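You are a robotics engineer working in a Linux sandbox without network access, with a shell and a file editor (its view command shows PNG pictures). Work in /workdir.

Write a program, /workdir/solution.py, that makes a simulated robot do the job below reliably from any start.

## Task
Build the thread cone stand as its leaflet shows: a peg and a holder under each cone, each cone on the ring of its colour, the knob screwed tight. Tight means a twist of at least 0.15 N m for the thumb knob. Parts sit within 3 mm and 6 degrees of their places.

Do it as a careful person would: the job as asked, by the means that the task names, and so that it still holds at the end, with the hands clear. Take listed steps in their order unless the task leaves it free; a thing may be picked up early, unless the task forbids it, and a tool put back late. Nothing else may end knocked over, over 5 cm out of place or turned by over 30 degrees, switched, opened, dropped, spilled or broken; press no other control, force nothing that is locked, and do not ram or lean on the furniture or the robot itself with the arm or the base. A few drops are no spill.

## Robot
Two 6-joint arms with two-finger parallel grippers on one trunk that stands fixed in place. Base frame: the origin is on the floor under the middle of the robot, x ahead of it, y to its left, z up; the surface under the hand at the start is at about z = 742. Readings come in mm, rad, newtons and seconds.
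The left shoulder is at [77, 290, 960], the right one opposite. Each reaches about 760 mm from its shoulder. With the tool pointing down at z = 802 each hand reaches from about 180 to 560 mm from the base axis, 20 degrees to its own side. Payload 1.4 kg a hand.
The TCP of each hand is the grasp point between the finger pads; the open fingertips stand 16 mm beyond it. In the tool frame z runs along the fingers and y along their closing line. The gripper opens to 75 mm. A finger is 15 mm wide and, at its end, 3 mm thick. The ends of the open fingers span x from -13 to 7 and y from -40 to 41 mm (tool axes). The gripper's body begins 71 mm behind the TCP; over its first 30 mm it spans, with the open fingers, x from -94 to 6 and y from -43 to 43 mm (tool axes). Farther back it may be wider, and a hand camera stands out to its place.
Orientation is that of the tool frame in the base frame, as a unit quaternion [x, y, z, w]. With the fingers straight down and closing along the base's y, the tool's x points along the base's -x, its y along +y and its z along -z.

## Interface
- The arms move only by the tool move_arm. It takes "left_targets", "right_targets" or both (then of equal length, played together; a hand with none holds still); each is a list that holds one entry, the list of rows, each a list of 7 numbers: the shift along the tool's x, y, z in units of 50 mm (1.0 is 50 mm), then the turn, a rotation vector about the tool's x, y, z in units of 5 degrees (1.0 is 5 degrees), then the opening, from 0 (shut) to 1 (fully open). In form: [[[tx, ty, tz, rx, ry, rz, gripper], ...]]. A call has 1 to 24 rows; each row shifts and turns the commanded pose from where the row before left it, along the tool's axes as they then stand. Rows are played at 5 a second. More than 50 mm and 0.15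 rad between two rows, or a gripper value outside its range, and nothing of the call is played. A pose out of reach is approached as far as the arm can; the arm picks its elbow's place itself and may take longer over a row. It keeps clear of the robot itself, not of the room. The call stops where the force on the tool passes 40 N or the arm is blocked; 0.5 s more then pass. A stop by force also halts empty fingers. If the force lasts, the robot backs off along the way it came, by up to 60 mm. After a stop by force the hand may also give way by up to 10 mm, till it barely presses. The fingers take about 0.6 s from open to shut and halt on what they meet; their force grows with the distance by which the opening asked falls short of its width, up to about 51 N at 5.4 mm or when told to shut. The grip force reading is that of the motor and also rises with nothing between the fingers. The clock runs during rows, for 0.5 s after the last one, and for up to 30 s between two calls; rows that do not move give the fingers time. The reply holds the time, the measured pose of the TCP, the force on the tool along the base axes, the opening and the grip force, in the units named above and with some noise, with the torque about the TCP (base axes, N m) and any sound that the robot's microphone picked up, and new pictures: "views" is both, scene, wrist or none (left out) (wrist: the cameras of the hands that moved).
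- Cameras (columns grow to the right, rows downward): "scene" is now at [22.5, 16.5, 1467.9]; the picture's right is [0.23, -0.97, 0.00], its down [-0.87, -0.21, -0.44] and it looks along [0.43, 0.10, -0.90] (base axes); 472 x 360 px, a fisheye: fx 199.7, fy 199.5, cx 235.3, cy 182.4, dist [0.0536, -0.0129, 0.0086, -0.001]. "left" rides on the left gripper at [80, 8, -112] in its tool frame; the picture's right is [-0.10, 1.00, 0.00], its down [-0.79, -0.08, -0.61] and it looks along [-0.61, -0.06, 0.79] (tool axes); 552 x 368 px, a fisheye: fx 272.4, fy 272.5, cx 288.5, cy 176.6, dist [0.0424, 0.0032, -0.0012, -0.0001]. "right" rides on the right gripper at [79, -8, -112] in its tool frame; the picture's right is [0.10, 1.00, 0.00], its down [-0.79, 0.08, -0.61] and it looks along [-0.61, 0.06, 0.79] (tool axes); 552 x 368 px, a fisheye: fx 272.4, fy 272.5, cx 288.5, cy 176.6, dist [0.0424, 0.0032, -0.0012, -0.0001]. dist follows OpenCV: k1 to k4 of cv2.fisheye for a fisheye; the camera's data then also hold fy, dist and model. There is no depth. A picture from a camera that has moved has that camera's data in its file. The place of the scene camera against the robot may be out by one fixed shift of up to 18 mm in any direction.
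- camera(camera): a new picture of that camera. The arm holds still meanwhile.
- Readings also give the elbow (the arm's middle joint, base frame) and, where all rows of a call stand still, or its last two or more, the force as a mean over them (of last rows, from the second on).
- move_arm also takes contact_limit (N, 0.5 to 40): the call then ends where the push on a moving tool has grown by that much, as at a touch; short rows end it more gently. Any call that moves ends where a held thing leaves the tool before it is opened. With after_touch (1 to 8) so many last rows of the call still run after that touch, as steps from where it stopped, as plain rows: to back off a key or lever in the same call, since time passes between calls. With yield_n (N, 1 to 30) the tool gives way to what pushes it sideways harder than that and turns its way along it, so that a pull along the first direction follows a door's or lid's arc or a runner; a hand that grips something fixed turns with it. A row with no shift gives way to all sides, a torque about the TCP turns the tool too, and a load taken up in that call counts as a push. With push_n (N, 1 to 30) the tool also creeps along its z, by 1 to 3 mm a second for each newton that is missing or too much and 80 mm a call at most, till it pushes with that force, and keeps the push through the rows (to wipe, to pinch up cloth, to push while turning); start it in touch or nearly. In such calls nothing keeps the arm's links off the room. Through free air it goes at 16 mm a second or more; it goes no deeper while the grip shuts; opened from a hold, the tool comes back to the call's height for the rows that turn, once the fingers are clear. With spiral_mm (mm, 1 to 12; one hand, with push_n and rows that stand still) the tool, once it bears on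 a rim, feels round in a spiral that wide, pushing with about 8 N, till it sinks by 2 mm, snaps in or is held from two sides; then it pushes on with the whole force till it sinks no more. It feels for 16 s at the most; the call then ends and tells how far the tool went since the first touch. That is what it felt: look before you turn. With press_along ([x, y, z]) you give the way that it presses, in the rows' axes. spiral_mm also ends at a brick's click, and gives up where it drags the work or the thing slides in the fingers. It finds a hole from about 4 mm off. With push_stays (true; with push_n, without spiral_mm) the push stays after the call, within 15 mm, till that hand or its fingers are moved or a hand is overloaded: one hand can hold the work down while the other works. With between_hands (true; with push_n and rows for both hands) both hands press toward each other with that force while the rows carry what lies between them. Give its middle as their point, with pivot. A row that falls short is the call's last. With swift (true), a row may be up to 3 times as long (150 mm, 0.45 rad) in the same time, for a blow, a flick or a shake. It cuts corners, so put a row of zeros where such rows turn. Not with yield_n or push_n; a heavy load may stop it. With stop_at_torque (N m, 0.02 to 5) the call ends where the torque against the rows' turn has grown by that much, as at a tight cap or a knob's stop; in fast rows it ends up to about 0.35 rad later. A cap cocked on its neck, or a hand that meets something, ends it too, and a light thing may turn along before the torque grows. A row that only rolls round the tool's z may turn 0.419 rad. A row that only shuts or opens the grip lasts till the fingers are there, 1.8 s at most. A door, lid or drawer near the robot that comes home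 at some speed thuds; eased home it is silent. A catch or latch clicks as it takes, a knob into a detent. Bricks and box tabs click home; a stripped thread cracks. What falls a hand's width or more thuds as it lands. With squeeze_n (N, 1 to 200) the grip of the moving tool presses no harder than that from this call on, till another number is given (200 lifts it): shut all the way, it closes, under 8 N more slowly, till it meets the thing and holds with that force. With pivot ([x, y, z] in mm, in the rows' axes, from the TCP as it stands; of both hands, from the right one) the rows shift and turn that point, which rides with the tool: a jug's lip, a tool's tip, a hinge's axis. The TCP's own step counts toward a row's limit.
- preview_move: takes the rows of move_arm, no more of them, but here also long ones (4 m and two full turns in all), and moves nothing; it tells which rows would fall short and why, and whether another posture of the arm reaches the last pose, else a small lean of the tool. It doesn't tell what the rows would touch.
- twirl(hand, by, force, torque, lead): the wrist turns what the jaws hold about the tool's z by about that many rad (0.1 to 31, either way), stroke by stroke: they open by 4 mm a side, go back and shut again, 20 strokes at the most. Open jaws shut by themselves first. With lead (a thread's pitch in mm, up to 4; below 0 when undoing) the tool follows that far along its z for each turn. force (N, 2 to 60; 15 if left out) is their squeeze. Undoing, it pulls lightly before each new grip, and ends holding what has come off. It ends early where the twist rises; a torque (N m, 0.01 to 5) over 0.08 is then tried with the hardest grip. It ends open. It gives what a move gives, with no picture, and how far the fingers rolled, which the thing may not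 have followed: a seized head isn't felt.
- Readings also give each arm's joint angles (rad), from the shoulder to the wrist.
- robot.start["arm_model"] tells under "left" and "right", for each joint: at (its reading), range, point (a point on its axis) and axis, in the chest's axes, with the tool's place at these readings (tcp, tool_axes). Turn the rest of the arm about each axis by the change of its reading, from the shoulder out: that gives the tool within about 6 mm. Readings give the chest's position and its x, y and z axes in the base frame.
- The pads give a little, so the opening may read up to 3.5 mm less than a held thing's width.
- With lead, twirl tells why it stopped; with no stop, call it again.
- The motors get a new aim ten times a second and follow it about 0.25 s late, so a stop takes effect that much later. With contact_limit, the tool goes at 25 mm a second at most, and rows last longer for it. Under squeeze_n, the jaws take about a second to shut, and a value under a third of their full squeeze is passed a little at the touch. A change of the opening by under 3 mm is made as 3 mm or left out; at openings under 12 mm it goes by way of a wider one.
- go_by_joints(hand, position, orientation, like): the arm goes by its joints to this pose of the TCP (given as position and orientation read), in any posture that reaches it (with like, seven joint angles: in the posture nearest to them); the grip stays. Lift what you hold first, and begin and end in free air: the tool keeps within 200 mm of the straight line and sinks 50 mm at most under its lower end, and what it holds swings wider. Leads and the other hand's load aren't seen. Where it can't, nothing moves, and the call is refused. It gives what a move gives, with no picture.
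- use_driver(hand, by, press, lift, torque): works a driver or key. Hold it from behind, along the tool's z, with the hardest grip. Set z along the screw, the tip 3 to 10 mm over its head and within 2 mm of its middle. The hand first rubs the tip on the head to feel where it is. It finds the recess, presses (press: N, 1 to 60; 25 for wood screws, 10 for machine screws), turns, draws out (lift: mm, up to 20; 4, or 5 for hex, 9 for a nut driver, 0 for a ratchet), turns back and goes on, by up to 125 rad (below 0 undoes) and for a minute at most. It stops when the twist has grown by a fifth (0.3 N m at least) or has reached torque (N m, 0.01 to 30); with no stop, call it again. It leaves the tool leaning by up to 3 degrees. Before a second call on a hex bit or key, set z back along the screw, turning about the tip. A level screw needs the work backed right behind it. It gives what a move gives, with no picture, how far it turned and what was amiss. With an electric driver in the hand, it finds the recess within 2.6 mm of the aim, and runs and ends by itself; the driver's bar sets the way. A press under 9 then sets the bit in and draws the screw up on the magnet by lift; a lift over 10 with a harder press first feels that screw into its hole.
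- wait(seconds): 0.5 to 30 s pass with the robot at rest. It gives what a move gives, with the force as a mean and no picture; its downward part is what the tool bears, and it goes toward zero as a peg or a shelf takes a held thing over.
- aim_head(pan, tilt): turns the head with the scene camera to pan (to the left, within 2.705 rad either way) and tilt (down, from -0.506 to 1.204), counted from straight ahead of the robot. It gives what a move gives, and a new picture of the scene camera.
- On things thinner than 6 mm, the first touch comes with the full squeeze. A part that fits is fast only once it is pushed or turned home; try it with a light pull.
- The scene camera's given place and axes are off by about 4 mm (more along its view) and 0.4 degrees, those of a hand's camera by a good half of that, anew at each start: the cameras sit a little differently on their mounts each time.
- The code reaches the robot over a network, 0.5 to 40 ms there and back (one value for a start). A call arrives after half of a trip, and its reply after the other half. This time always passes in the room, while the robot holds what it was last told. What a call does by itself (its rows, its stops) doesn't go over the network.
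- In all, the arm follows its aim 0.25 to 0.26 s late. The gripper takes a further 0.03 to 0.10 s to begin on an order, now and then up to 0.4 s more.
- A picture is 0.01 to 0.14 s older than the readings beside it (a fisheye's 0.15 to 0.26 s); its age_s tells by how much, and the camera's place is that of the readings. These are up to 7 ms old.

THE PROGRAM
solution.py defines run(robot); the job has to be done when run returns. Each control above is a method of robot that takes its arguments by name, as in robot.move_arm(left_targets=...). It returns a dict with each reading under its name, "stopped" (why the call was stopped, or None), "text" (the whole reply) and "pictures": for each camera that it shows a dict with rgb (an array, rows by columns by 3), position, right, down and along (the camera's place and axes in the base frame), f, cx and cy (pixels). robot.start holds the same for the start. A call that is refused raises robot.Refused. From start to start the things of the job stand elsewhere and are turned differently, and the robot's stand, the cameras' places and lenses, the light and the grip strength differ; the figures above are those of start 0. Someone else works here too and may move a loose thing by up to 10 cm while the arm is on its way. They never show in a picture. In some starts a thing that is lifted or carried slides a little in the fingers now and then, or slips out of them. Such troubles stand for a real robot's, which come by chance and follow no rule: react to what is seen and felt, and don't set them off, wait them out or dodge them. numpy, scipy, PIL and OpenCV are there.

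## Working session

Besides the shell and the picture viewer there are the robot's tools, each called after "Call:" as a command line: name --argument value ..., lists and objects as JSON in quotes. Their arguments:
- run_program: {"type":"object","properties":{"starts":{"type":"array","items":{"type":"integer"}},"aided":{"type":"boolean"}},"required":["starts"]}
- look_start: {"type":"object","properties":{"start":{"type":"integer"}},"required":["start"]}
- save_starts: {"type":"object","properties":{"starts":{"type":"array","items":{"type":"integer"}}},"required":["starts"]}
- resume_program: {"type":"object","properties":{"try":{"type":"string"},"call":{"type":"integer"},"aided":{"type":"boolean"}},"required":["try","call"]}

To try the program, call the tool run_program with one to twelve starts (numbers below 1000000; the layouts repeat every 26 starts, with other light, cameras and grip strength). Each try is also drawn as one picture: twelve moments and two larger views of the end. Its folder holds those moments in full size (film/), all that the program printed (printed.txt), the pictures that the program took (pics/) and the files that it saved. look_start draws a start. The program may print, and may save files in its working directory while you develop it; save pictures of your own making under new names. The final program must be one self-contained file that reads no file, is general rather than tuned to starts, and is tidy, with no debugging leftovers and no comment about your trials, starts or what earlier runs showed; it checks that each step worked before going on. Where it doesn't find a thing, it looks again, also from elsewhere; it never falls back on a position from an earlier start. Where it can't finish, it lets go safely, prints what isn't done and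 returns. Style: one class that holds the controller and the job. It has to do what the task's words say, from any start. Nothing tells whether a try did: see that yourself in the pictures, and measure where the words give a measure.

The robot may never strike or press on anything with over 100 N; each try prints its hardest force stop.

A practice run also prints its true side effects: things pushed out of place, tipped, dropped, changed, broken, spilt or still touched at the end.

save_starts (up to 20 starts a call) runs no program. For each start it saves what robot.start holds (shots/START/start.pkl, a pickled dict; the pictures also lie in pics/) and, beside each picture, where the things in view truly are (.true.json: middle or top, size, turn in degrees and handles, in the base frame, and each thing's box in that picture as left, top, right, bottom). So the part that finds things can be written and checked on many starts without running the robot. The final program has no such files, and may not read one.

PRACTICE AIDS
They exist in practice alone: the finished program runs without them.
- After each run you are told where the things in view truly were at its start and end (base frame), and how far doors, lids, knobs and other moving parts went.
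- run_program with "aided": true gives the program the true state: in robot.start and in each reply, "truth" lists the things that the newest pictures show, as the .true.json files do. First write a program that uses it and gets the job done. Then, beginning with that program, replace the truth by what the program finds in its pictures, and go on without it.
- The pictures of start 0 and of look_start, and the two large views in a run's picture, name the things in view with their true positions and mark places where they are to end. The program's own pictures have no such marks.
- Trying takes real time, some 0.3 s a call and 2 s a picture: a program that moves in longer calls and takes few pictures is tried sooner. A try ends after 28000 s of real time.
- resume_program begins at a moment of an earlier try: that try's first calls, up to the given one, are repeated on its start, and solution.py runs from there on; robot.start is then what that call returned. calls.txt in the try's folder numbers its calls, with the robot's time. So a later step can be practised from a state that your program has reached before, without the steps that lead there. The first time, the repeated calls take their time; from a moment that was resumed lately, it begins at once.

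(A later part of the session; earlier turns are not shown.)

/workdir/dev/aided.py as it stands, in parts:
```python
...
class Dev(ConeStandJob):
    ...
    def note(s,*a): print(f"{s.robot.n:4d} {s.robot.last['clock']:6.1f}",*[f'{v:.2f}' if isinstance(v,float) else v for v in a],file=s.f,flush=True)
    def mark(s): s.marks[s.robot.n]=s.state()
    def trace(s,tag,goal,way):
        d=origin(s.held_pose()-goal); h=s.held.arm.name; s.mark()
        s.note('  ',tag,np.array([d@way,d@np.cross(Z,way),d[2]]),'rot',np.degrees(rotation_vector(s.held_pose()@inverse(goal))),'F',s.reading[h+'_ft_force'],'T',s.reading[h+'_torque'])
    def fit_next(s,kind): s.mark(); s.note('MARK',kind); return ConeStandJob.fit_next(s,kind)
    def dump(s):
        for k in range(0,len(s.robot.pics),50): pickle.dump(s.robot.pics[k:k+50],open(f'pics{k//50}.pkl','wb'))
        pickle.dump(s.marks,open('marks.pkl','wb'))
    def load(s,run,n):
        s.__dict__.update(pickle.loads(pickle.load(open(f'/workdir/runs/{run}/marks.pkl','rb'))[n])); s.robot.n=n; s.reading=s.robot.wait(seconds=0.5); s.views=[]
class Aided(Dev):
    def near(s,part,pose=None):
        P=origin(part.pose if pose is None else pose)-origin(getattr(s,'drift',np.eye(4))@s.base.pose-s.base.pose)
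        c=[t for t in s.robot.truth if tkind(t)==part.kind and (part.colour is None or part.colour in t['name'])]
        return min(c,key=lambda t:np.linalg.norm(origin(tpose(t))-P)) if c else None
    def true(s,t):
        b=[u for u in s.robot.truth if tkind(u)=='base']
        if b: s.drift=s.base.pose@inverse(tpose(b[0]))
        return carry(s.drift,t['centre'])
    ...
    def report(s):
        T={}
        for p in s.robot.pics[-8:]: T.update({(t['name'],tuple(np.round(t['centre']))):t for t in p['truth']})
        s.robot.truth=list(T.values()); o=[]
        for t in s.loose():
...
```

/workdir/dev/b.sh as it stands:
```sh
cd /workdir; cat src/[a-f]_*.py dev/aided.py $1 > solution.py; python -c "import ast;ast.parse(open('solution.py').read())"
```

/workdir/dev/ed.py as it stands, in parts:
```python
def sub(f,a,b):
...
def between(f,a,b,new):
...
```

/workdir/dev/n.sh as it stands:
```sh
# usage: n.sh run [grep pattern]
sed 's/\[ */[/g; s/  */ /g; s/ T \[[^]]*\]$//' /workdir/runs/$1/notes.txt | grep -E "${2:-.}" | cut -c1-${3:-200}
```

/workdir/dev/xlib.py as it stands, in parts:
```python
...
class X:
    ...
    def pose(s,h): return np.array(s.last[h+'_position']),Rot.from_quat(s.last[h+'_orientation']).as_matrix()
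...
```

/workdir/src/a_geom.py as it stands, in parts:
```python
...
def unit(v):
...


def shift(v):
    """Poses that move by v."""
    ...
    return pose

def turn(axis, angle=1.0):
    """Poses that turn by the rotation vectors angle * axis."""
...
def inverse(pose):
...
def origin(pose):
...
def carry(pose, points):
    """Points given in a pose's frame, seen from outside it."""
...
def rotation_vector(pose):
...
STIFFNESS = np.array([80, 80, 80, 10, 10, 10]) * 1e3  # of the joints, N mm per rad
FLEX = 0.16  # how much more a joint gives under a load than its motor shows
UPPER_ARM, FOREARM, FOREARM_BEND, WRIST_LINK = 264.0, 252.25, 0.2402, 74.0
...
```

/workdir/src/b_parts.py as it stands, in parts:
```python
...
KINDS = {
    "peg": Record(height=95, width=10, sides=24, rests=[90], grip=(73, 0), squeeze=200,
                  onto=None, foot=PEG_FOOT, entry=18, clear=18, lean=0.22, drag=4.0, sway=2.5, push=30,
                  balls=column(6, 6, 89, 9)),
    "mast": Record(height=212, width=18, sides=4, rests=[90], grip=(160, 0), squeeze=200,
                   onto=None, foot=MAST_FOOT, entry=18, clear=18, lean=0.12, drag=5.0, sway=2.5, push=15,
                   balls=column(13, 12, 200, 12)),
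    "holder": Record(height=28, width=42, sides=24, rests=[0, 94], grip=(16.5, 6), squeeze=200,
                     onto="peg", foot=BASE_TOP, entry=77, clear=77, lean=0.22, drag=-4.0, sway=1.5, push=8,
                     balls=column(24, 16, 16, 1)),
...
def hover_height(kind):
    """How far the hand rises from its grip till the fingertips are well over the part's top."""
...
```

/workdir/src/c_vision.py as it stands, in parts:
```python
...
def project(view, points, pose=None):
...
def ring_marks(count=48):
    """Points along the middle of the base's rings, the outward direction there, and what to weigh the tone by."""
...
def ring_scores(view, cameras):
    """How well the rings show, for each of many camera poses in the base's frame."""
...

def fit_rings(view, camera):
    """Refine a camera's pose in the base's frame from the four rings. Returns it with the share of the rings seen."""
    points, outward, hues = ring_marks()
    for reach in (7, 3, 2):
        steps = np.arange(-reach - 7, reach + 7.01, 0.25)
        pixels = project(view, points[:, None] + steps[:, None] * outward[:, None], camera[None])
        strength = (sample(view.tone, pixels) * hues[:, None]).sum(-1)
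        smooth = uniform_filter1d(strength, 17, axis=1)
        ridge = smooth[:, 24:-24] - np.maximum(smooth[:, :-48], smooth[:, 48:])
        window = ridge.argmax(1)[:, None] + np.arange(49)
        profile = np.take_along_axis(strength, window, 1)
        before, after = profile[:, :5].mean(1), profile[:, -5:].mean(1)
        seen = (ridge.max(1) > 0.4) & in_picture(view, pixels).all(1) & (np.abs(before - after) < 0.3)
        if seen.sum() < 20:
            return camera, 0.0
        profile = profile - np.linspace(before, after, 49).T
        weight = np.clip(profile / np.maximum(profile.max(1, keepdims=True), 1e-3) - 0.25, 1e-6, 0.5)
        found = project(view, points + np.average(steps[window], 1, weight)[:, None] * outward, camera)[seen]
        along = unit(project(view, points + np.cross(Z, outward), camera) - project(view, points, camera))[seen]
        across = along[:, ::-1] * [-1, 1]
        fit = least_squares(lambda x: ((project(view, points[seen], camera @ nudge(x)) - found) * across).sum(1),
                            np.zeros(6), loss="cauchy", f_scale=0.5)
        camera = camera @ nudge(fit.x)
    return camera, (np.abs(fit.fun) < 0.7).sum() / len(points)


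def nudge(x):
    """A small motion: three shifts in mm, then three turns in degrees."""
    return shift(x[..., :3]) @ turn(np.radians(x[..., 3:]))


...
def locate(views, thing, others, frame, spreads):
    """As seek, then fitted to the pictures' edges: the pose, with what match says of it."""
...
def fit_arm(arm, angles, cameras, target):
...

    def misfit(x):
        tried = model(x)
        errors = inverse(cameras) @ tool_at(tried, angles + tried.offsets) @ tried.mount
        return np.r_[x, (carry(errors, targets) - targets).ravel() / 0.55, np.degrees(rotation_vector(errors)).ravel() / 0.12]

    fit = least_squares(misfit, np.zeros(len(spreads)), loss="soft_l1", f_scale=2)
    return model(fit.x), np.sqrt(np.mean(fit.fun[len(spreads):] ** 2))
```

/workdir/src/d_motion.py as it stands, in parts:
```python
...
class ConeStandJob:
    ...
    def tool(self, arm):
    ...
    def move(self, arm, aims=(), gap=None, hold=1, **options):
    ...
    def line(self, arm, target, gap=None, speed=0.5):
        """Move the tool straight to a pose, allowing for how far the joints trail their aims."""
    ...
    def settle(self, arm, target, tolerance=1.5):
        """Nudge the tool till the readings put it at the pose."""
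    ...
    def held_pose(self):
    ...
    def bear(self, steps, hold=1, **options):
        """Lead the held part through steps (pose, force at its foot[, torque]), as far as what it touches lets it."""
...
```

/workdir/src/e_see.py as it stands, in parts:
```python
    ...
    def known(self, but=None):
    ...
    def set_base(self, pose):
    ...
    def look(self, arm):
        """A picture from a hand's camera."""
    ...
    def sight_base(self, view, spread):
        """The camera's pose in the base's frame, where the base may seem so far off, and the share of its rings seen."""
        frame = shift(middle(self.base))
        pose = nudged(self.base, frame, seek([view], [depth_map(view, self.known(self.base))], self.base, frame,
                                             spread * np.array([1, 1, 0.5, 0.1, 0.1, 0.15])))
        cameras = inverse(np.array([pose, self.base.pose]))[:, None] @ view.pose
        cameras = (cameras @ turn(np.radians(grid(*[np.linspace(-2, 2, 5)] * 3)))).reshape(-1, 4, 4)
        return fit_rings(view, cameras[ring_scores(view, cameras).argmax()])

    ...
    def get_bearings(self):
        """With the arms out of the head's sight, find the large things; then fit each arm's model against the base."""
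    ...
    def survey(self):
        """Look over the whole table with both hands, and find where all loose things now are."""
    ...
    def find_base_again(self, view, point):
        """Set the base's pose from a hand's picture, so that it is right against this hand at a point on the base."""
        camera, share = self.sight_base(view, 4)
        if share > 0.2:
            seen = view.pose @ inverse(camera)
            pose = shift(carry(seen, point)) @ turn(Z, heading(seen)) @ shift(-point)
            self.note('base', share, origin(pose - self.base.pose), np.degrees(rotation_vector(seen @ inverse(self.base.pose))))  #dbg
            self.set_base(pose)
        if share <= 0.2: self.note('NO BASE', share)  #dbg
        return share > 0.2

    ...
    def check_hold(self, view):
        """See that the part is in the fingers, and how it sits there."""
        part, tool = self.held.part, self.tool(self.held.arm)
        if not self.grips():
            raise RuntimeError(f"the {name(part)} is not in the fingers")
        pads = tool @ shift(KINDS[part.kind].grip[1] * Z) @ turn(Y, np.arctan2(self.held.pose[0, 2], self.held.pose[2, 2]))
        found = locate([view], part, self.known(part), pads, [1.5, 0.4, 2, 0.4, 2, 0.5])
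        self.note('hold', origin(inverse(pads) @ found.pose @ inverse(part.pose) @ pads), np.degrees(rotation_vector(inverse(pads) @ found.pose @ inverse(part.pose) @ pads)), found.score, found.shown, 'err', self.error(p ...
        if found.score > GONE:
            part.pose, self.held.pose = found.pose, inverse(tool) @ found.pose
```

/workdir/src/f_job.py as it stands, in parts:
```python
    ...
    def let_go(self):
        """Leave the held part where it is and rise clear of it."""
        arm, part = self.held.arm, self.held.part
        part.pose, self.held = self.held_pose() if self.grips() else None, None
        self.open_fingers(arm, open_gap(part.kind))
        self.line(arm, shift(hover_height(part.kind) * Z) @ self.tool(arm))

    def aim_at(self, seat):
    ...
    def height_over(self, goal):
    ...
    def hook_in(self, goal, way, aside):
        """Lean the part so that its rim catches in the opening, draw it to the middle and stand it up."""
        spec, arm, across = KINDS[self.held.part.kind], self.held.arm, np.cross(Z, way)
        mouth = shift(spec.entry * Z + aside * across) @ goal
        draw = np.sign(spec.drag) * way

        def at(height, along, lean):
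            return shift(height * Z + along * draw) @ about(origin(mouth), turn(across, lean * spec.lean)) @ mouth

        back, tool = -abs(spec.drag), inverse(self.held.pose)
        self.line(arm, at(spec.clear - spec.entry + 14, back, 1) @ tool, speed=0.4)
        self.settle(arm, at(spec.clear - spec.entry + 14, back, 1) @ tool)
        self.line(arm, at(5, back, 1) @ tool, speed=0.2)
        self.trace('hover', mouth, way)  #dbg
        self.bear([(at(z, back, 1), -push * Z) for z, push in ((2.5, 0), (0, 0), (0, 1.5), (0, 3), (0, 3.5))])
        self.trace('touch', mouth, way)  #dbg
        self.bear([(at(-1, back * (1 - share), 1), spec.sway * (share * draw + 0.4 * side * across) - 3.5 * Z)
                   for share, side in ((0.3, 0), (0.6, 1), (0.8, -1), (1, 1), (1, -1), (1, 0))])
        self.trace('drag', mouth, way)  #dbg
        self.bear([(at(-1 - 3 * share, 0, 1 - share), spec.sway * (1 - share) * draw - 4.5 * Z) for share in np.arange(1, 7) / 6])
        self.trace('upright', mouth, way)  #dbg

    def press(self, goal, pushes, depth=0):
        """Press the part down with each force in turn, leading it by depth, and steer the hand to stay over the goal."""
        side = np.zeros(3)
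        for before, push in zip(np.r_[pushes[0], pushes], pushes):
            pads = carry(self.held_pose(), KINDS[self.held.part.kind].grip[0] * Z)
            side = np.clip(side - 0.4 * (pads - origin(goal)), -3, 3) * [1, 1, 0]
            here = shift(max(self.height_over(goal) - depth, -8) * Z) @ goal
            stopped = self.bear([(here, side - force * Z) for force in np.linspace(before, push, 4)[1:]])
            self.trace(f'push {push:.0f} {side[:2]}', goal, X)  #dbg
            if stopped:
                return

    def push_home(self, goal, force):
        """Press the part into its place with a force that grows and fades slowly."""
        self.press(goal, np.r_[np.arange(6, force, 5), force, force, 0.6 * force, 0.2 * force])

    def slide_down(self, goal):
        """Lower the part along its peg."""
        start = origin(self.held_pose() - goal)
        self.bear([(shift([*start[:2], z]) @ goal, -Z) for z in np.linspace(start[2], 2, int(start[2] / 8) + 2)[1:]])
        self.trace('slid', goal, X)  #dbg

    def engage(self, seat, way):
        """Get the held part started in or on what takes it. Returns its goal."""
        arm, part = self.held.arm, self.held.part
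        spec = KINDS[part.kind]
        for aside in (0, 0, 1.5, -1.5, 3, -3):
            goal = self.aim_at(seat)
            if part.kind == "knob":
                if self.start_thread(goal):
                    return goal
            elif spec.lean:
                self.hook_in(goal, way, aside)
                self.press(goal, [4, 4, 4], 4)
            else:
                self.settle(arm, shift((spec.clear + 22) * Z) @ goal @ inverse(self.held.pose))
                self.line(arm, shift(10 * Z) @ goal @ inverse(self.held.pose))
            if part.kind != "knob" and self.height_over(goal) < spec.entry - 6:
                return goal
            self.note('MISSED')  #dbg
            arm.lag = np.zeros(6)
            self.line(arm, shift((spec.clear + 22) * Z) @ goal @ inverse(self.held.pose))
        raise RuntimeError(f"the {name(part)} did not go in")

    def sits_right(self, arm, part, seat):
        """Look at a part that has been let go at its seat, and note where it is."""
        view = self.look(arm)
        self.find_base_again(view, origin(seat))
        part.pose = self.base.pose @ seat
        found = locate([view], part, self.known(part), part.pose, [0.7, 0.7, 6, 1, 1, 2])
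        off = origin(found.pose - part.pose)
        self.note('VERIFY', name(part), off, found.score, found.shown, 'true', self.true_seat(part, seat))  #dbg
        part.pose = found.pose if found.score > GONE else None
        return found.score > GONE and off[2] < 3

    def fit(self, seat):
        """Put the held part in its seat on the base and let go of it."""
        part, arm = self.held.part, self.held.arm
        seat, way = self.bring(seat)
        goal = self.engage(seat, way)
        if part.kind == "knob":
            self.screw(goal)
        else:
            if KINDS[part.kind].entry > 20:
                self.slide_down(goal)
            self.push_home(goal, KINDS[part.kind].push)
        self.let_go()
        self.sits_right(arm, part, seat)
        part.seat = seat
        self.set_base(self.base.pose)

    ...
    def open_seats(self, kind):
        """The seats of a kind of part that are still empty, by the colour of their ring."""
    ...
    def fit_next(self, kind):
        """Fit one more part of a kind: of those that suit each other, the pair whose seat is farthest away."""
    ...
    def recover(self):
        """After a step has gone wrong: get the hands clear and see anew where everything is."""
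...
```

Call:
run_program --starts '[30,31]' --aided true

```text
start 30: the program ran to its end; ended at 65 s after 44 calls; force stops 0; side effects: none; picture: runs/025_start30/film.png
truly, at the start (base frame, mm): cone stand base middle [431.0, -35.0, 751.0], turned -83.0 degrees; spool peg middle [406.0, 361.0, 791.0], turned -83.0 degrees; cone holder middle [273.0, 8.0, 752.0], turned 70.0 degrees; red thread cone middle [592.0, -293.0, 795.0], turned 48.0 degrees; spool peg middle [412.0, 312.0, 791.0], turned -83.0 degrees; cone holder middle [306.0, 270.0, 752.0], turned -72.0 degrees; yellow thread cone middle [495.0, -231.0, 795.0], turned -76.0 degrees; spool peg middle [418.0, 262.0, 791.0], turned -83.0 degrees; cone holder middle [561.0, 437.0, 752.0], turned 136.0 degrees; green thread cone middle [370.0, -379.0, 795.0], turned 49.0 degrees; spool peg middle [424.0, 212.0, 791.0], turned -83.0 degrees; cone holder middle [350.0, 144.0, 752.0], turned -15.0 degrees; blue thread cone middle [614.0, -187.0, 795.0], turned -96.0 degrees; square mast middle [430.0, 163.0, 850.0], turned -83.0 degrees; thread guide cross middle [361.0, -247.0, 747.0], turned 81.0 degrees; thumb knob middle [538.0, 221.0, 747.0], turned -160.0 degrees
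truly, at the end (base frame, mm): cone stand base middle [431.0, -35.0, 751.0], turned -83.0 degrees; spool peg middle [406.0, 361.0, 791.0], turned -83.0 degrees; cone holder middle [273.0, 8.0, 752.0], turned 70.0 degrees; red thread cone middle [592.0, -293.0, 795.0], turned 48.0 degrees; spool peg middle [412.0, 312.0, 791.0], turned -83.0 degrees; cone holder middle [306.0, 270.0, 752.0], turned -72.0 degrees; yellow thread cone middle [495.0, -231.0, 795.0], turned -76.0 degrees; spool peg middle [418.0, 262.0, 791.0], turned -83.0 degrees; cone holder middle [561.0, 437.0, 752.0], turned 136.0 degrees; green thread cone middle [370.0, -379.0, 795.0], turned 49.0 degrees; spool peg middle [424.0, 212.0, 791.0], turned -83.0 degrees; cone holder middle [350.0, 144.0, 752.0], turned -15.0 degrees; blue thread cone middle [614.0, -187.0, 795.0], turned -96.0 degrees; square mast middle [430.0, 163.0, 850.0], turned -83.0 degrees; thread guide cross middle [361.0, -247.0, 747.0], turned 81.0 degrees; thumb knob middle [538.0, 221.0, 747.0], turned -160.0 degrees

start 31: the program ran to its end; ended at 65 s after 44 calls; force stops 0; side effects: none; picture: runs/025_start31/film.png
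truly, at the start (base frame, mm): cone stand base middle [429.0, -140.0, 744.0], turned 166.0 degrees; spool peg middle [592.0, 228.0, 785.0], turned -103.0 degrees; cone holder middle [635.0, -1.0, 745.0], turned -166.0 degrees; red thread cone middle [530.0, -328.0, 788.0], turned -61.0 degrees; spool peg middle [580.0, 179.0, 785.0], turned -103.0 degrees; cone holder middle [422.0, 119.0, 745.0], turned -177.0 degrees; yellow thread cone middle [570.0, -239.0, 788.0], turned 83.0 degrees; spool peg middle [569.0, 130.0, 785.0], turned -103.0 degrees; cone holder middle [463.0, 236.0, 745.0], turned -68.0 degrees; green thread cone middle [392.0, -543.0, 788.0], turned 93.0 degrees; spool peg middle [557.0, 81.0, 785.0], turned -103.0 degrees; cone holder middle [638.0, 95.0, 745.0], turned -101.0 degrees; blue thread cone middle [254.0, -264.0, 788.0], turned -147.0 degrees; square mast middle [546.0, 33.0, 843.0], turned -103.0 degrees; thread guide cross middle [397.0, -333.0, 740.0], turned 154.0 degrees; thumb knob middle [358.0, 171.0, 741.0], turned 60.0 degrees
truly, at the end (base frame, mm): cone stand base middle [429.0, -140.0, 744.0], turned 166.0 degrees; spool peg middle [592.0, 228.0, 785.0], turned -103.0 degrees; cone holder middle [635.0, -1.0, 745.0], turned -166.0 degrees; red thread cone middle [530.0, -328.0, 788.0], turned -61.0 degrees; spool peg middle [580.0, 179.0, 785.0], turned -103.0 degrees; cone holder middle [422.0, 119.0, 745.0], turned -177.0 degrees; yellow thread cone middle [570.0, -239.0, 788.0], turned 83.0 degrees; spool peg middle [569.0, 130.0, 785.0], turned -103.0 degrees; cone holder middle [463.0, 236.0, 745.0], turned -68.0 degrees; green thread cone middle [392.0, -543.0, 788.0], turned 93.0 degrees; spool peg middle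 [557.0, 81.0, 785.0], turned -103.0 degrees; cone holder middle [638.0, 95.0, 745.0], turned -101.0 degrees; blue thread cone middle [254.0, -264.0, 788.0], turned -147.0 degrees; square mast middle [546.0, 33.0, 843.0], turned -103.0 degrees; thread guide cross middle [397.0, -333.0, 740.0], turned 154.0 degrees; thumb knob middle [358.0, 171.0, 741.0], turned 60.0 degrees
```

```bash
cd /workdir; sh dev/n.sh 025_start30 | cut -d' ' -f4- | sed 's/aim \[\([-0-9.]*\)[^]]*\]/\1/'; sh dev/n.sh 025_start31 left | cut -d' ' -f4- | sed 's/aim \[\([-0-9.]*\)[^]]*\]/\1/'
```

```text
left start 0. q [-0.4 8.9 -4.3 4.8 -1.9 3.9] F [0.2, -0.8, 0.0]
left step 20. q [17.8 16.7 -15.9 17. 16.5 19.2] F [-0.6, 1.2, -0.3]
left step 40. q [38.1 33.1 -29.5 30.3 36. 36.9] F [-0.2, 0.9, -1.6]
left step 30. q [32.4 33.5 -28. 26.7 31.4 31.4] F [0.8, -1.1, 1.0]
left step 20. q [21.9 21.1 -15.1 18.9 20.9 21.2] F [0.4, -0.6, 0.5]
left step 10. q [9.3 14.1 -8.9 13.9 8.8 13. ] F [2.6, -4.1, 3.4]
left step 0. q [3.4 0.3 3.8 1.1 5.5 7.3] F [1.1, -0.7, 0.5]
left step -20. q [-15.8 -21. 25.7 -21.4 -14.1 -16.7] F [0.6, -0.6, 0.1]
left step -39.9 q [-36.3 -39.3 38.5 -37.2 -34.3 -33.6] F [0.6, -0.2, 0.6]
left step -30. q [-32.3 -35.8 33.7 -27.8 -33.4 -29.8] F [-0.7, 0.7, -0.8]
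left step -20.1 q [-22.8 -28. 27.9 -24.7 -23.7 -23.1] F [-1.3, 1.5, -1.6]
left step -9.9 q [-10.1 -20. 18.9 -17.1 -15. -13. ] F [0.2, 0.4, 0.1]
left step -0. q [-5. -2.3 -0. -0.8 -9.9 -8.3] F [0.5, 0.8, -1.5]
left wait -0. q [-5.2 -2.6 0.3 -0.8 -10. -8.5] F [0.1, -0.1, -0.8]
left dither 40 1 0. q [-0.6 -2.9 2.5 0. -0.9 -2.4] F [0.2, 0.4, 0.4]
left dither 40 2 -0. q [-2.2 -3.8 6.2 -7. -2.5 -3.9] F [-0.5, -0.3, 0.3]
left dither -40 1 0.1 q [-1.7 0.5 1.6 0.3 -1.1 -5.5] F [-2.1, 0.5, -1.1]
left dither -40 2 0.1 q [-0.9 -3.8 7.4 -3.9 -0.8 -0.7] F [0.5, 0.7, -1.2]
right start -0. q [2.1 2.4 2.5 -1.6 1.6 4.4] F [0.5, -1.0, 0.0]
right step 19.9 q [19.7 13.7 -11.7 15.6 20.8 19. ] F [-1.0, 0.0, -0.9]
right step 40. q [35.3 30.8 -26.1 21.6 33.6 32.2] F [-1.1, -1.3, -1.0]
right step 30. q [33.6 30. -26.6 20.9 33.6 30.5] F [-0.5, 0.3, -0.6]
right step 19.9 q [25.1 27.6 -27.1 21.4 27. 22.2] F [1.2, 0.5, -0.4]
right step 10. q [10.6 13.9 -10.6 10.2 14.1 10.2] F [1.3, 0.9, 0.8]
right step -0. q [1.4 7.1 -3. 3.3 5.5 5.4] F [1.7, 1.2, 0.9]
right step -20. q [-17.3 -16.2 18.1 -18.1 -14.8 -20. ] F [1.8, 0.1, 1.2]
right step -39.9 q [-37.6 -32.1 35.9 -35. -35.3 -34.7] F [0.8, -0.4, 0.5]
right step -30. q [-31.3 -31.6 33.6 -31.6 -28.6 -30.9] F [-0.6, -0.6, -1.2]
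right step -20. q [-19. -23.5 23.3 -21.9 -19. -21.4] F [-1.3, -0.9, -0.2]
right step -9.9 q [-13.5 -14.3 13.2 -15.2 -14.4 -18.3] F [-0.7, -0.3, -1.4]
right step -0. q [-3.5 -6.1 5.9 -6.4 -0.9 -1.1] F [-0.2, -0.4, 0.9]
right wait -0. q [-2.6 -6.1 5.9 -6.4 -0.9 -2.2] F [-0.3, -0.5, -1.0]
right dither 40 1 -0. q [3.9 3.1 -0.7 1. 1.5 0.1] F [-0.3, -0.4, -0.4]
right dither 40 2 -0. q [0.2 -3.8 3.3 -2.2 -0.6 0.6] F [-0.5, -0.3, 0.6]
right dither -40 1 0. q [1.2 1.1 1.7 -1.4 3.5 3.4] F [1.2, 0.2, 0.0]
right dither -40 2 0. q [3.6 -1.7 4.9 -3.9 1.5 -0.2] F [0.7, 1.0, 0.6]
left start 0.1 q [-0.6 3.9 3.6 -5.2 -2.1 -1. ] F [1.3, -1.1, -0.5]
left step 20.1 q [18. 11.8 -10.1 11.7 17.6 14.8] F [-1.8, 0.4, 0.1]
left step 40. q [38.1 34. -31.3 34.7 36.9 36.6] F [-0.1, 0.5, -1.7]
left step 30.1 q [35.4 32.7 -29.1 27.8 35.9 35.9] F [0.7, -0.3, 0.5]
left step 20. q [22.8 30.1 -25.4 22.2 22.3 23.6] F [0.9, -0.2, -0.9]
left step 10. q [9.9 15.1 -12.9 12.1 11.3 13. ] F [0.6, -1.1, -0.1]
left step 0.1 q [1.3 0.1 3. 0.5 2.3 -1.3] F [-0.2, -0.6, 0.6]
left step -20. q [-16.9 -15.7 19.1 -19.1 -15.4 -16.6] F [1.5, -1.1, 0.3]
left step -40. q [-37.5 -41.9 44.4 -42.4 -35.7 -39.7] F [1.2, 0.2, 0.3]
left step -30. q [-31. -33.2 33.5 -30.6 -32.5 -31.6] F [-1.0, 0.2, -0.1]
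left step -20. q [-23.1 -29. 30.9 -27.8 -24.4 -24.2] F [-0.8, 0.1, -1.2]
left step -10. q [-13.4 -14.2 13. -12.5 -14.8 -17.1] F [-1.4, -0.4, -0.5]
left step 0.1 q [-2.4 1.2 -0.9 0.1 -2.6 -2.8] F [-0.3, -0.2, 0.0]
left wait 0.1 q [-2.8 1.2 -1. 0.1 -2.6 -3.1] F [-0.4, -0.7, -0.7]
left dither 40 1 0. q [-2.2 -2. 3.7 -3.7 -0.8 1.4] F [-0.3, 0.5, 0.2]
left dither 40 2 -0. q [2.3 0.7 2.5 -1.7 2.1 1.7] F [-0.1, 0.1, 0.2]
left dither -40 1 -0. q [-1.2 0.3 2.7 0.9 0.2 -1.7] F [-0.1, -0.4, -0.5]
left dither -40 2 -0.1 q [0.4 -7.6 11.5 -6.2 1.2 -0.2] F [-1.0, 0.1, -0.4]
```

```bash
cd /workdir && cat > /tmp/e.py <<'E'
exec(open('/workdir/dev/ed.py').read())
sub('src/a_geom.py','FLEX = 0.16','FLEX = 0.06')
between('src/c_vision.py','def fit_rings(','        steps = np.arange(-reach - 7','''def fit_rings(view, camera, expected, spreads):
    """Refine a camera's pose in the base's frame from the rings. Returns it with the share of the rings seen.

    It is taken to differ from the expected pose by a nudge of about spreads.
    """
    points, outward, hues = ring_marks()
    for reach in (7, 3, 2):
''')
sub('src/c_vision.py','if seen.sum() < 20:','if seen.sum() < 12:')
between('src/c_vision.py','        fit = least_squares(lambda x: ((project','def nudge(','''
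        def misfit(x):
            return np.r_[0.5 * x, ((project(view, points[seen], nudge(x * spreads) @ expected) - found) * across).sum(1)]

        so_far = camera @ inverse(expected)
        fit = least_squares(misfit, np.r_[origin(so_far), np.degrees(rotation_vector(so_far))] / spreads, loss="cauchy", f_scale=0.5)
        camera = nudge(fit.x * spreads) @ expected
    return camera, (np.abs(fit.fun[6:]) < 0.7).sum() / len(points)


''')
sub('src/e_see.py','''        return fit_rings(view, cameras[ring_scores(view, cameras).argmax()])''','''        return fit_rings(view, cameras[ring_scores(view, cameras).argmax()], inverse(self.base.pose) @ view.pose,
                         spread * np.array([1, 1, 0.25, 0.05, 0.05, 0.25]) * (1 if spread < 5 else 10))''')
sub('src/e_see.py','''        camera, share = self.sight_base(view, 4)
        if share > 0.2:''','''        self.set_base(shift((self.table - self.base.pose[2, 3]) * Z) @ self.base.pose)
        camera, share = self.sight_base(view, 4)
        if share > 0.1:''')
sub('src/e_see.py',"if share <= 0.2: self.note","if share <= 0.1: self.note")
sub('src/e_see.py',"        return share > 0.2","        return share > 0.1")
sub('src/e_see.py','''        found = locate([view], part, self.known(part), pads, [1.5, 0.4, 2, 0.4, 2, 0.5])
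''','''        found, slid = (locate([view], part, self.known(part), pads, spreads)
                       for spreads in ([1.5, 0.4, 0.4, 0.2, 0.2, 0.3], [3, 0.4, 6, 0.3, 5, 0.5]))
        if slid.score > found.score + 0.15:
            self.note('SLID', found.score, slid.score)  #dbg
            found = slid
''')
between('src/f_job.py','        back, tool = -abs','    def slide_down(','''        back, tool = -abs(spec.drag), inverse(self.held.pose)
        self.line(arm, at(spec.clear - spec.entry + 12, back, 1) @ tool, speed=0.4)
        self.settle(arm, at(spec.clear - spec.entry + 12, back, 1) @ tool, 2.5)
        self.line(arm, at(4, back, 1) @ tool, speed=0.2)
        self.settle(arm, at(4, back, 1) @ tool, 1.2)
        self.trace('hover', mouth, draw)  #dbg
        self.bear([(at(z, back, 1), -push * Z) for z, push in ((2, 0), (0, 0), (0, 1.2), (0, 2.5))])
        self.trace('touch', mouth, draw)  #dbg
        for force in (0.8, 1.3, 1.8, 2.3):
            off = origin(self.held_pose() - mouth)
            if off[2] < -3 or off @ draw > 6:
                break
            toward = unit(max(1 - off @ draw, 2.5) * draw - off @ across * across)
            self.bear([(at(-1, 0, 1), force * (toward + side * across) - 2.5 * Z) for side in (0, 0.5, -0.5, 0)])
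            self.trace(f'drag {force}', mouth, draw)  #dbg
        self.bear([(at(-1 - 3 * share, 0, 1 - share), (1 - share) * draw - 3 * Z) for share in np.arange(1, 7) / 6])
        self.trace('upright', mouth, draw)  #dbg

    def press(self, goal, push):
        """Press the part down with a force, rocking it a little so that it can't jam."""
        here = shift(max(self.height_over(goal), -5) * Z) @ goal
        rocks = turn(Z, np.arange(7) * 1.2)[:, :3, 0] * np.array([0.5, 1, 1, 1, 1, 0.5, 0])[:, None]
        stopped = self.bear([(here, force * (0.1 * rock - Z)) for rock, force in zip(rocks, np.linspace(push - 3, push, 7))])
        self.trace(f'push {push:.0f}', goal, X)  #dbg
        return stopped

    def push_home(self, goal):
        """Press the part into its place with a force that grows till it is there, and fades slowly."""
        for push in range(10, KINDS[self.held.part.kind].push + 1, 5):
            if self.press(goal, push) or self.height_over(goal) < -2:
                break
        here = shift(origin(self.held_pose() - goal)) @ goal
        self.bear([(here, -force * Z) for force in np.linspace(push, 1, push // 4 + 1)[1:]])
        self.trace('eased', goal, X)  #dbg

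''')
sub('src/f_job.py','self.press(goal, [4, 4, 4], 4)','''if self.height_over(goal) > spec.entry - 8:
                    self.press(goal, 7)''')
sub('src/f_job.py','self.height_over(goal) < spec.entry - 6:','self.height_over(goal) < spec.entry - 3:')
sub('src/f_job.py','self.push_home(goal, KINDS[part.kind].push)','self.push_home(goal)')
sub('src/f_job.py','''        self.let_go()
        self.sits_right(arm, part, seat)''','''        self.sits_right(self.let_go(), part, seat)''')
sub('src/f_job.py','''        self.line(arm, shift(hover_height(part.kind) * Z) @ self.tool(arm))
''','''        close = self.look(arm)
        self.line(arm, shift(hover_height(part.kind) * Z) @ self.tool(arm))
        return [close, self.look(arm)]
''')
between('src/f_job.py','    def sits_right(','        off = origin(found.pose - part.pose)','''    def sits_right(self, views, part, seat):
        """See where a part is that has been let go at its seat."""
        self.find_base_again(views[-1], origin(seat))
        part.pose = self.base.pose @ seat
        found = locate(views, part, self.known(part), part.pose, [0.7, 0.7, 6, 1.5, 1.5, 2])
''')
s=open('/workdir/src/b_parts.py').read()
import re
s=re.sub(r' sway=[0-9.]+,','',s).replace('push=8','push=10').replace('drag=4.0','drag=3.0').replace('drag=-4.0','drag=-3.0').replace('drag=5.0','drag=4.0')
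open('/workdir/src/b_parts.py','w').write(s)
sub('dev/aided.py','''    def true(s,t):''','''    def trace(s,tag,goal,way):
        Dev.trace(s,tag,goal,way)
        if s.SEE:
            s.move(s.held.arm,hold=1); v=s.look(s.held.arm); part=s.held.part; t=s.near(part); b=s.near(s.base)
            if t and b:
                d=carry(s.drift0,t['centre'])-carry(goal,KINDS[part.kind].height/2*Z)
                s.note('        true mid',np.array([d@way,d@np.cross(Z,way),d[2]]),'tilt',t['tilt'],'base',b['centre'],b['yaw'])
    SEE=False
    def aim_at(s,seat):
        g=Dev.aim_at(s,seat); s.drift0=getattr(s,'drift',None); return g
    def true(s,t):''')
E
python /tmp/e.py; cat > dev/m6.py <<'E'
def main(job):
    job.SEE=True
    job.get_bearings(); job.survey(); job.report()
    while job.open_seats('peg'):
        try: job.fit_next('peg')
        except RuntimeError as e:
            job.note('TROUBLE',e); job.recover()
            if job.reading['clock']>450: break
E
sh dev/b.sh dev/m6.py
```

```text
(no output)
```

Call:
run_program --starts '[11,30,31,32,34,36]' --aided true

```text
start 11: the program ran to its end; ended at 418 s after 318 calls; force stops 0; side effects: none; picture: runs/026_start11/film.png
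truly, at the start (base frame, mm): cone stand base middle [361.0, 4.0, 753.0], turned -100.0 degrees; spool peg middle [479.0, 349.0, 793.0], turned -93.0 degrees; cone holder middle [199.0, -25.0, 754.0], turned -135.0 degrees; red thread cone middle [414.0, -310.0, 797.0], turned -95.0 degrees; spool peg middle [477.0, 299.0, 793.0], turned -93.0 degrees; cone holder middle [378.0, 456.0, 754.0], turned 133.0 degrees; yellow thread cone middle [419.0, -182.0, 797.0], turned -81.0 degrees; spool peg middle [475.0, 249.0, 793.0], turned -93.0 degrees; cone holder middle [508.0, -90.0, 754.0], turned -33.0 degrees; green thread cone middle [326.0, -207.0, 797.0], turned -96.0 degrees; spool peg middle [473.0, 199.0, 793.0], turned -93.0 degrees; cone holder middle [253.0, 391.0, 754.0], turned -140.0 degrees; blue thread cone middle [516.0, -307.0, 797.0], turned -15.0 degrees; square mast middle [470.0, 149.0, 852.0], turned -93.0 degrees; thread guide cross middle [205.0, -199.0, 749.0], turned -7.0 degrees; thumb knob middle [388.0, 278.0, 749.0], turned 45.0 degrees
truly, at the end (base frame, mm): cone stand base middle [361.0, 4.0, 753.0], turned -100.0 degrees; spool peg middle [421.0, 46.0, 795.0], turned 170.0 degrees; cone holder middle [199.0, -25.0, 754.0], turned -135.0 degrees; red thread cone middle [414.0, -310.0, 797.0], turned -95.0 degrees; spool peg middle [300.0, -38.0, 795.0], turned -145.0 degrees; yellow thread cone middle [419.0, -182.0, 797.0], turned -81.0 degrees; spool peg middle [318.0, 64.0, 795.0], turned -115.0 degrees; cone holder middle [508.0, -90.0, 754.0], turned -33.0 degrees; green thread cone middle [326.0, -207.0, 797.0], turned -96.0 degrees; spool peg middle [402.0, -56.0, 795.0], turned -40.0 degrees; blue thread cone middle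 [516.0, -307.0, 797.0], turned -15.0 degrees; square mast middle [470.0, 149.0, 852.0], turned -92.0 degrees; thread guide cross middle [205.0, -199.0, 749.0], turned -7.0 degrees; peg holder middle [474.0, 247.0, 753.0], turned -92.0 degrees; cone stand leaflet middle [708.0, -5.0, 872.0], turned -91.0 degrees

start 30: the program ran to its end; ended at 332 s after 242 calls; force stops 0; side effects: none; picture: runs/026_start30/film.png
truly, at the start (base frame, mm): cone stand base middle [431.0, -35.0, 751.0], turned -83.0 degrees; spool peg middle [406.0, 361.0, 791.0], turned -83.0 degrees; cone holder middle [273.0, 8.0, 752.0], turned 70.0 degrees; red thread cone middle [592.0, -293.0, 795.0], turned 48.0 degrees; spool peg middle [412.0, 312.0, 791.0], turned -83.0 degrees; cone holder middle [306.0, 270.0, 752.0], turned -72.0 degrees; yellow thread cone middle [495.0, -231.0, 795.0], turned -76.0 degrees; spool peg middle [418.0, 262.0, 791.0], turned -83.0 degrees; cone holder middle [561.0, 437.0, 752.0], turned 136.0 degrees; green thread cone middle [370.0, -379.0, 795.0], turned 49.0 degrees; spool peg middle [424.0, 212.0, 791.0], turned -83.0 degrees; cone holder middle [350.0, 144.0, 752.0], turned -15.0 degrees; blue thread cone middle [614.0, -187.0, 795.0], turned -96.0 degrees; square mast middle [430.0, 163.0, 850.0], turned -83.0 degrees; thread guide cross middle [361.0, -247.0, 747.0], turned 81.0 degrees; thumb knob middle [538.0, 221.0, 747.0], turned -160.0 degrees
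truly, at the end (base frame, mm): cone stand base middle [431.0, -35.0, 751.0], turned -83.0 degrees; spool peg middle [373.0, 11.0, 794.0], turned -128.0 degrees; cone holder middle [273.0, 8.0, 752.0], turned 70.0 degrees; red thread cone middle [592.0, -293.0, 795.0], turned 48.0 degrees; spool peg middle [488.0, -80.0, 794.0], turned -38.0 degrees; cone holder middle [306.0, 270.0, 752.0], turned -72.0 degrees; yellow thread cone middle [495.0, -231.0, 795.0], turned -76.0 degrees; spool peg middle [385.0, -92.0, 794.0], turned -128.0 degrees; green thread cone middle [370.0, -379.0, 795.0], turned 49.0 degrees; spool peg middle [476.0, 22.0, 794.0], turned -37.0 degrees; cone holder middle [350.0, 144.0, 752.0], turned -15.0 degrees; blue thread cone middle [614.0, -187.0, 795.0], turned -96.0 degrees; square mast middle [430.0, 163.0, 850.0], turned -83.0 degrees; thread guide cross middle [361.0, -247.0, 747.0], turned 81.0 degrees; thumb knob middle [538.0, 221.0, 747.0], turned -160.0 degrees; peg holder middle [418.0, 260.0, 751.0], turned -83.0 degrees

start 31: the program ran to its end; ended at 538 s after 469 calls; force stops 1, the hardest at 134 N; side effects: none; picture: runs/026_start31/film.png
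truly, at the start (base frame, mm): cone stand base middle [429.0, -140.0, 744.0], turned 166.0 degrees; spool peg middle [592.0, 228.0, 785.0], turned -103.0 degrees; cone holder middle [635.0, -1.0, 745.0], turned -166.0 degrees; red thread cone middle [530.0, -328.0, 788.0], turned -61.0 degrees; spool peg middle [580.0, 179.0, 785.0], turned -103.0 degrees; cone holder middle [422.0, 119.0, 745.0], turned -177.0 degrees; yellow thread cone middle [570.0, -239.0, 788.0], turned 83.0 degrees; spool peg middle [569.0, 130.0, 785.0], turned -103.0 degrees; cone holder middle [463.0, 236.0, 745.0], turned -68.0 degrees; green thread cone middle [392.0, -543.0, 788.0], turned 93.0 degrees; spool peg middle [557.0, 81.0, 785.0], turned -103.0 degrees; cone holder middle [638.0, 95.0, 745.0], turned -101.0 degrees; blue thread cone middle [254.0, -264.0, 788.0], turned -147.0 degrees; square mast middle [546.0, 33.0, 843.0], turned -103.0 degrees; thread guide cross middle [397.0, -333.0, 740.0], turned 154.0 degrees; thumb knob middle [358.0, 171.0, 741.0], turned 60.0 degrees
truly, at the end (base frame, mm): cone stand base middle [429.0, -140.0, 744.0], turned 166.0 degrees; spool peg middle [491.0, -5.0, 736.0], turned -118.0 degrees; cone holder middle [635.0, -1.0, 745.0], turned -166.0 degrees; red thread cone middle [530.0, -328.0, 788.0], turned -61.0 degrees; spool peg middle [390.0, -76.0, 787.0], turned -164.0 degrees; yellow thread cone middle [570.0, -239.0, 788.0], turned 83.0 degrees; spool peg middle [366.0, -178.0, 787.0], turned -143.0 degrees; green thread cone middle [392.0, -543.0, 788.0], turned 93.0 degrees; spool peg middle [378.0, -217.0, 762.0], turned -133.0 degrees; cone holder middle [638.0, 95.0, 745.0], turned -101.0 degrees; blue thread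 cone middle [254.0, -264.0, 788.0], turned -147.0 degrees; square mast middle [545.0, 33.0, 843.0], turned -103.0 degrees; thread guide cross middle [397.0, -333.0, 740.0], turned 154.0 degrees; peg holder middle [567.0, 128.0, 744.0], turned -103.0 degrees; cone stand leaflet middle [760.0, -231.0, 864.0], turned -112.0 degrees

start 32: the program ran to its end; ended at 359 s after 271 calls; force stops 0; side effects: none; picture: runs/026_start32/film.png
truly, at the start (base frame, mm): cone stand base middle [418.0, -70.0, 756.0], turned 160.0 degrees; spool peg middle [533.0, 296.0, 796.0], turned -98.0 degrees; cone holder middle [573.0, 369.0, 757.0], turned 64.0 degrees; red thread cone middle [351.0, -485.0, 800.0], turned -34.0 degrees; spool peg middle [526.0, 246.0, 796.0], turned -98.0 degrees; cone holder middle [335.0, 185.0, 757.0], turned 132.0 degrees; yellow thread cone middle [520.0, -457.0, 800.0], turned 102.0 degrees; spool peg middle [520.0, 196.0, 796.0], turned -98.0 degrees; cone holder middle [612.0, 138.0, 757.0], turned 21.0 degrees; green thread cone middle [411.0, -368.0, 800.0], turned 178.0 degrees; spool peg middle [513.0, 147.0, 796.0], turned -98.0 degrees; cone holder middle [662.0, 258.0, 757.0], turned 132.0 degrees; blue thread cone middle [527.0, -309.0, 800.0], turned -86.0 degrees; square mast middle [506.0, 97.0, 855.0], turned -98.0 degrees; thread guide cross middle [299.0, -297.0, 752.0], turned 8.0 degrees; thumb knob middle [430.0, 184.0, 752.0], turned 94.0 degrees
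truly, at the end (base frame, mm): cone stand base middle [419.0, -70.0, 756.0], turned 161.0 degrees; spool peg middle [388.0, -4.0, 799.0], turned -125.0 degrees; cone holder middle [573.0, 369.0, 757.0], turned 64.0 degrees; red thread cone middle [351.0, -485.0, 800.0], turned -34.0 degrees; spool peg middle [485.0, -38.0, 799.0], turned -34.0 degrees; yellow thread cone middle [520.0, -457.0, 800.0], turned 102.0 degrees; spool peg middle [352.0, -102.0, 799.0], turned -139.0 degrees; cone holder middle [612.0, 138.0, 757.0], turned 21.0 degrees; green thread cone middle [411.0, -368.0, 800.0], turned 178.0 degrees; spool peg middle [451.0, -136.0, 799.0], turned -70.0 degrees; cone holder middle [662.0, 258.0, 757.0], turned 132.0 degrees; blue thread cone middle [527.0, -309.0, 800.0], turned -86.0 degrees; square mast middle [506.0, 98.0, 855.0], turned -98.0 degrees; thread guide cross middle [299.0, -297.0, 752.0], turned 8.0 degrees; peg holder middle [519.0, 195.0, 756.0], turned -98.0 degrees; cone stand leaflet middle [739.0, -107.0, 876.0], turned -100.0 degrees

start 34: the program ran to its end; ended at 354 s after 278 calls; force stops 0; side effects: none; picture: runs/026_start34/film.png
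truly, at the start (base frame, mm): cone stand base middle [389.0, -79.0, 745.0], turned -90.0 degrees; spool peg middle [604.0, 298.0, 786.0], turned -104.0 degrees; cone holder middle [577.0, -82.0, 746.0], turned 102.0 degrees; red thread cone middle [528.0, -456.0, 789.0], turned -31.0 degrees; spool peg middle [591.0, 250.0, 786.0], turned -104.0 degrees; cone holder middle [354.0, 287.0, 746.0], turned -70.0 degrees; yellow thread cone middle [573.0, -269.0, 789.0], turned -101.0 degrees; spool peg middle [579.0, 202.0, 786.0], turned -104.0 degrees; cone holder middle [588.0, -188.0, 746.0], turned -52.0 degrees; green thread cone middle [411.0, -309.0, 789.0], turned 6.0 degrees; spool peg middle [567.0, 153.0, 786.0], turned -104.0 degrees; cone holder middle [229.0, -96.0, 746.0], turned 9.0 degrees; blue thread cone middle [646.0, -355.0, 789.0], turned 84.0 degrees; square mast middle [554.0, 105.0, 844.0], turned -104.0 degrees; thread guide cross middle [277.0, -309.0, 741.0], turned -20.0 degrees; thumb knob middle [367.0, 383.0, 742.0], turned -39.0 degrees
truly, at the end (base frame, mm): cone stand base middle [394.0, -61.0, 745.0], turned -93.0 degrees; spool peg middle [449.0, -12.0, 788.0], turned 148.0 degrees; cone holder middle [577.0, -82.0, 746.0], turned 102.0 degrees; red thread cone middle [528.0, -456.0, 789.0], turned -31.0 degrees; spool peg middle [348.0, -117.0, 801.0], turned -117.0 degrees; yellow thread cone middle [573.0, -269.0, 789.0], turned -101.0 degrees; spool peg middle [443.0, -115.0, 788.0], turned 166.0 degrees; cone holder middle [588.0, -188.0, 746.0], turned -52.0 degrees; green thread cone middle [411.0, -309.0, 789.0], turned 6.0 degrees; spool peg middle [344.0, -5.0, 792.0], turned -78.0 degrees; cone holder middle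 [229.0, -96.0, 746.0], turned 9.0 degrees; blue thread cone middle [646.0, -355.0, 789.0], turned 84.0 degrees; square mast middle [552.0, 105.0, 844.0], turned -104.0 degrees; thread guide cross middle [277.0, -309.0, 741.0], turned -20.0 degrees; cone stand leaflet middle [754.0, -101.0, 865.0], turned -96.0 degrees; peg holder middle [576.0, 200.0, 745.0], turned -104.0 degrees

start 36: the program ran to its end; ended at 377 s after 278 calls; force stops 0; side effects: none; picture: runs/026_start36/film.png
truly, at the start (base frame, mm): cone stand base middle [466.0, -17.0, 753.0], turned -169.0 degrees; spool peg middle [507.0, 349.0, 794.0], turned -87.0 degrees; cone holder middle [257.0, 163.0, 754.0], turned -98.0 degrees; red thread cone middle [462.0, -278.0, 797.0], turned 165.0 degrees; spool peg middle [510.0, 299.0, 794.0], turned -87.0 degrees; cone holder middle [399.0, 144.0, 754.0], turned 41.0 degrees; yellow thread cone middle [476.0, -368.0, 797.0], turned -157.0 degrees; spool peg middle [513.0, 249.0, 794.0], turned -87.0 degrees; cone holder middle [281.0, -72.0, 754.0], turned -27.0 degrees; green thread cone middle [270.0, -163.0, 797.0], turned 167.0 degrees; spool peg middle [516.0, 199.0, 794.0], turned -87.0 degrees; cone holder middle [561.0, 453.0, 754.0], turned -121.0 degrees; blue thread cone middle [567.0, -194.0, 797.0], turned 52.0 degrees; square mast middle [518.0, 149.0, 852.0], turned -87.0 degrees; thread guide cross middle [323.0, -297.0, 749.0], turned 16.0 degrees; thumb knob middle [639.0, 277.0, 750.0], turned -75.0 degrees
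truly, at the end (base frame, mm): cone stand base middle [461.0, -13.0, 753.0], turned -168.0 degrees; spool peg middle [421.0, -75.0, 796.0], turned 144.0 degrees; cone holder middle [257.0, 163.0, 754.0], turned -98.0 degrees; red thread cone middle [462.0, -278.0, 797.0], turned 165.0 degrees; spool peg middle [399.0, 28.0, 796.0], turned -124.0 degrees; cone holder middle [399.0, 144.0, 754.0], turned 41.0 degrees; yellow thread cone middle [476.0, -368.0, 797.0], turned -157.0 degrees; spool peg middle [501.0, 49.0, 796.0], turned -28.0 degrees; cone holder middle [281.0, -72.0, 754.0], turned -27.0 degrees; green thread cone middle [270.0, -163.0, 797.0], turned 167.0 degrees; spool peg middle [523.0, -54.0, 796.0], turned -66.0 degrees; blue thread cone middle [567.0, -194.0, 797.0], turned 52.0 degrees; square mast middle [518.0, 150.0, 852.0], turned -87.0 degrees; thread guide cross middle [323.0, -297.0, 749.0], turned 16.0 degrees; thumb knob middle [639.0, 277.0, 750.0], turned -75.0 degrees; peg holder middle [512.0, 247.0, 753.0], turned -87.0 degrees
```

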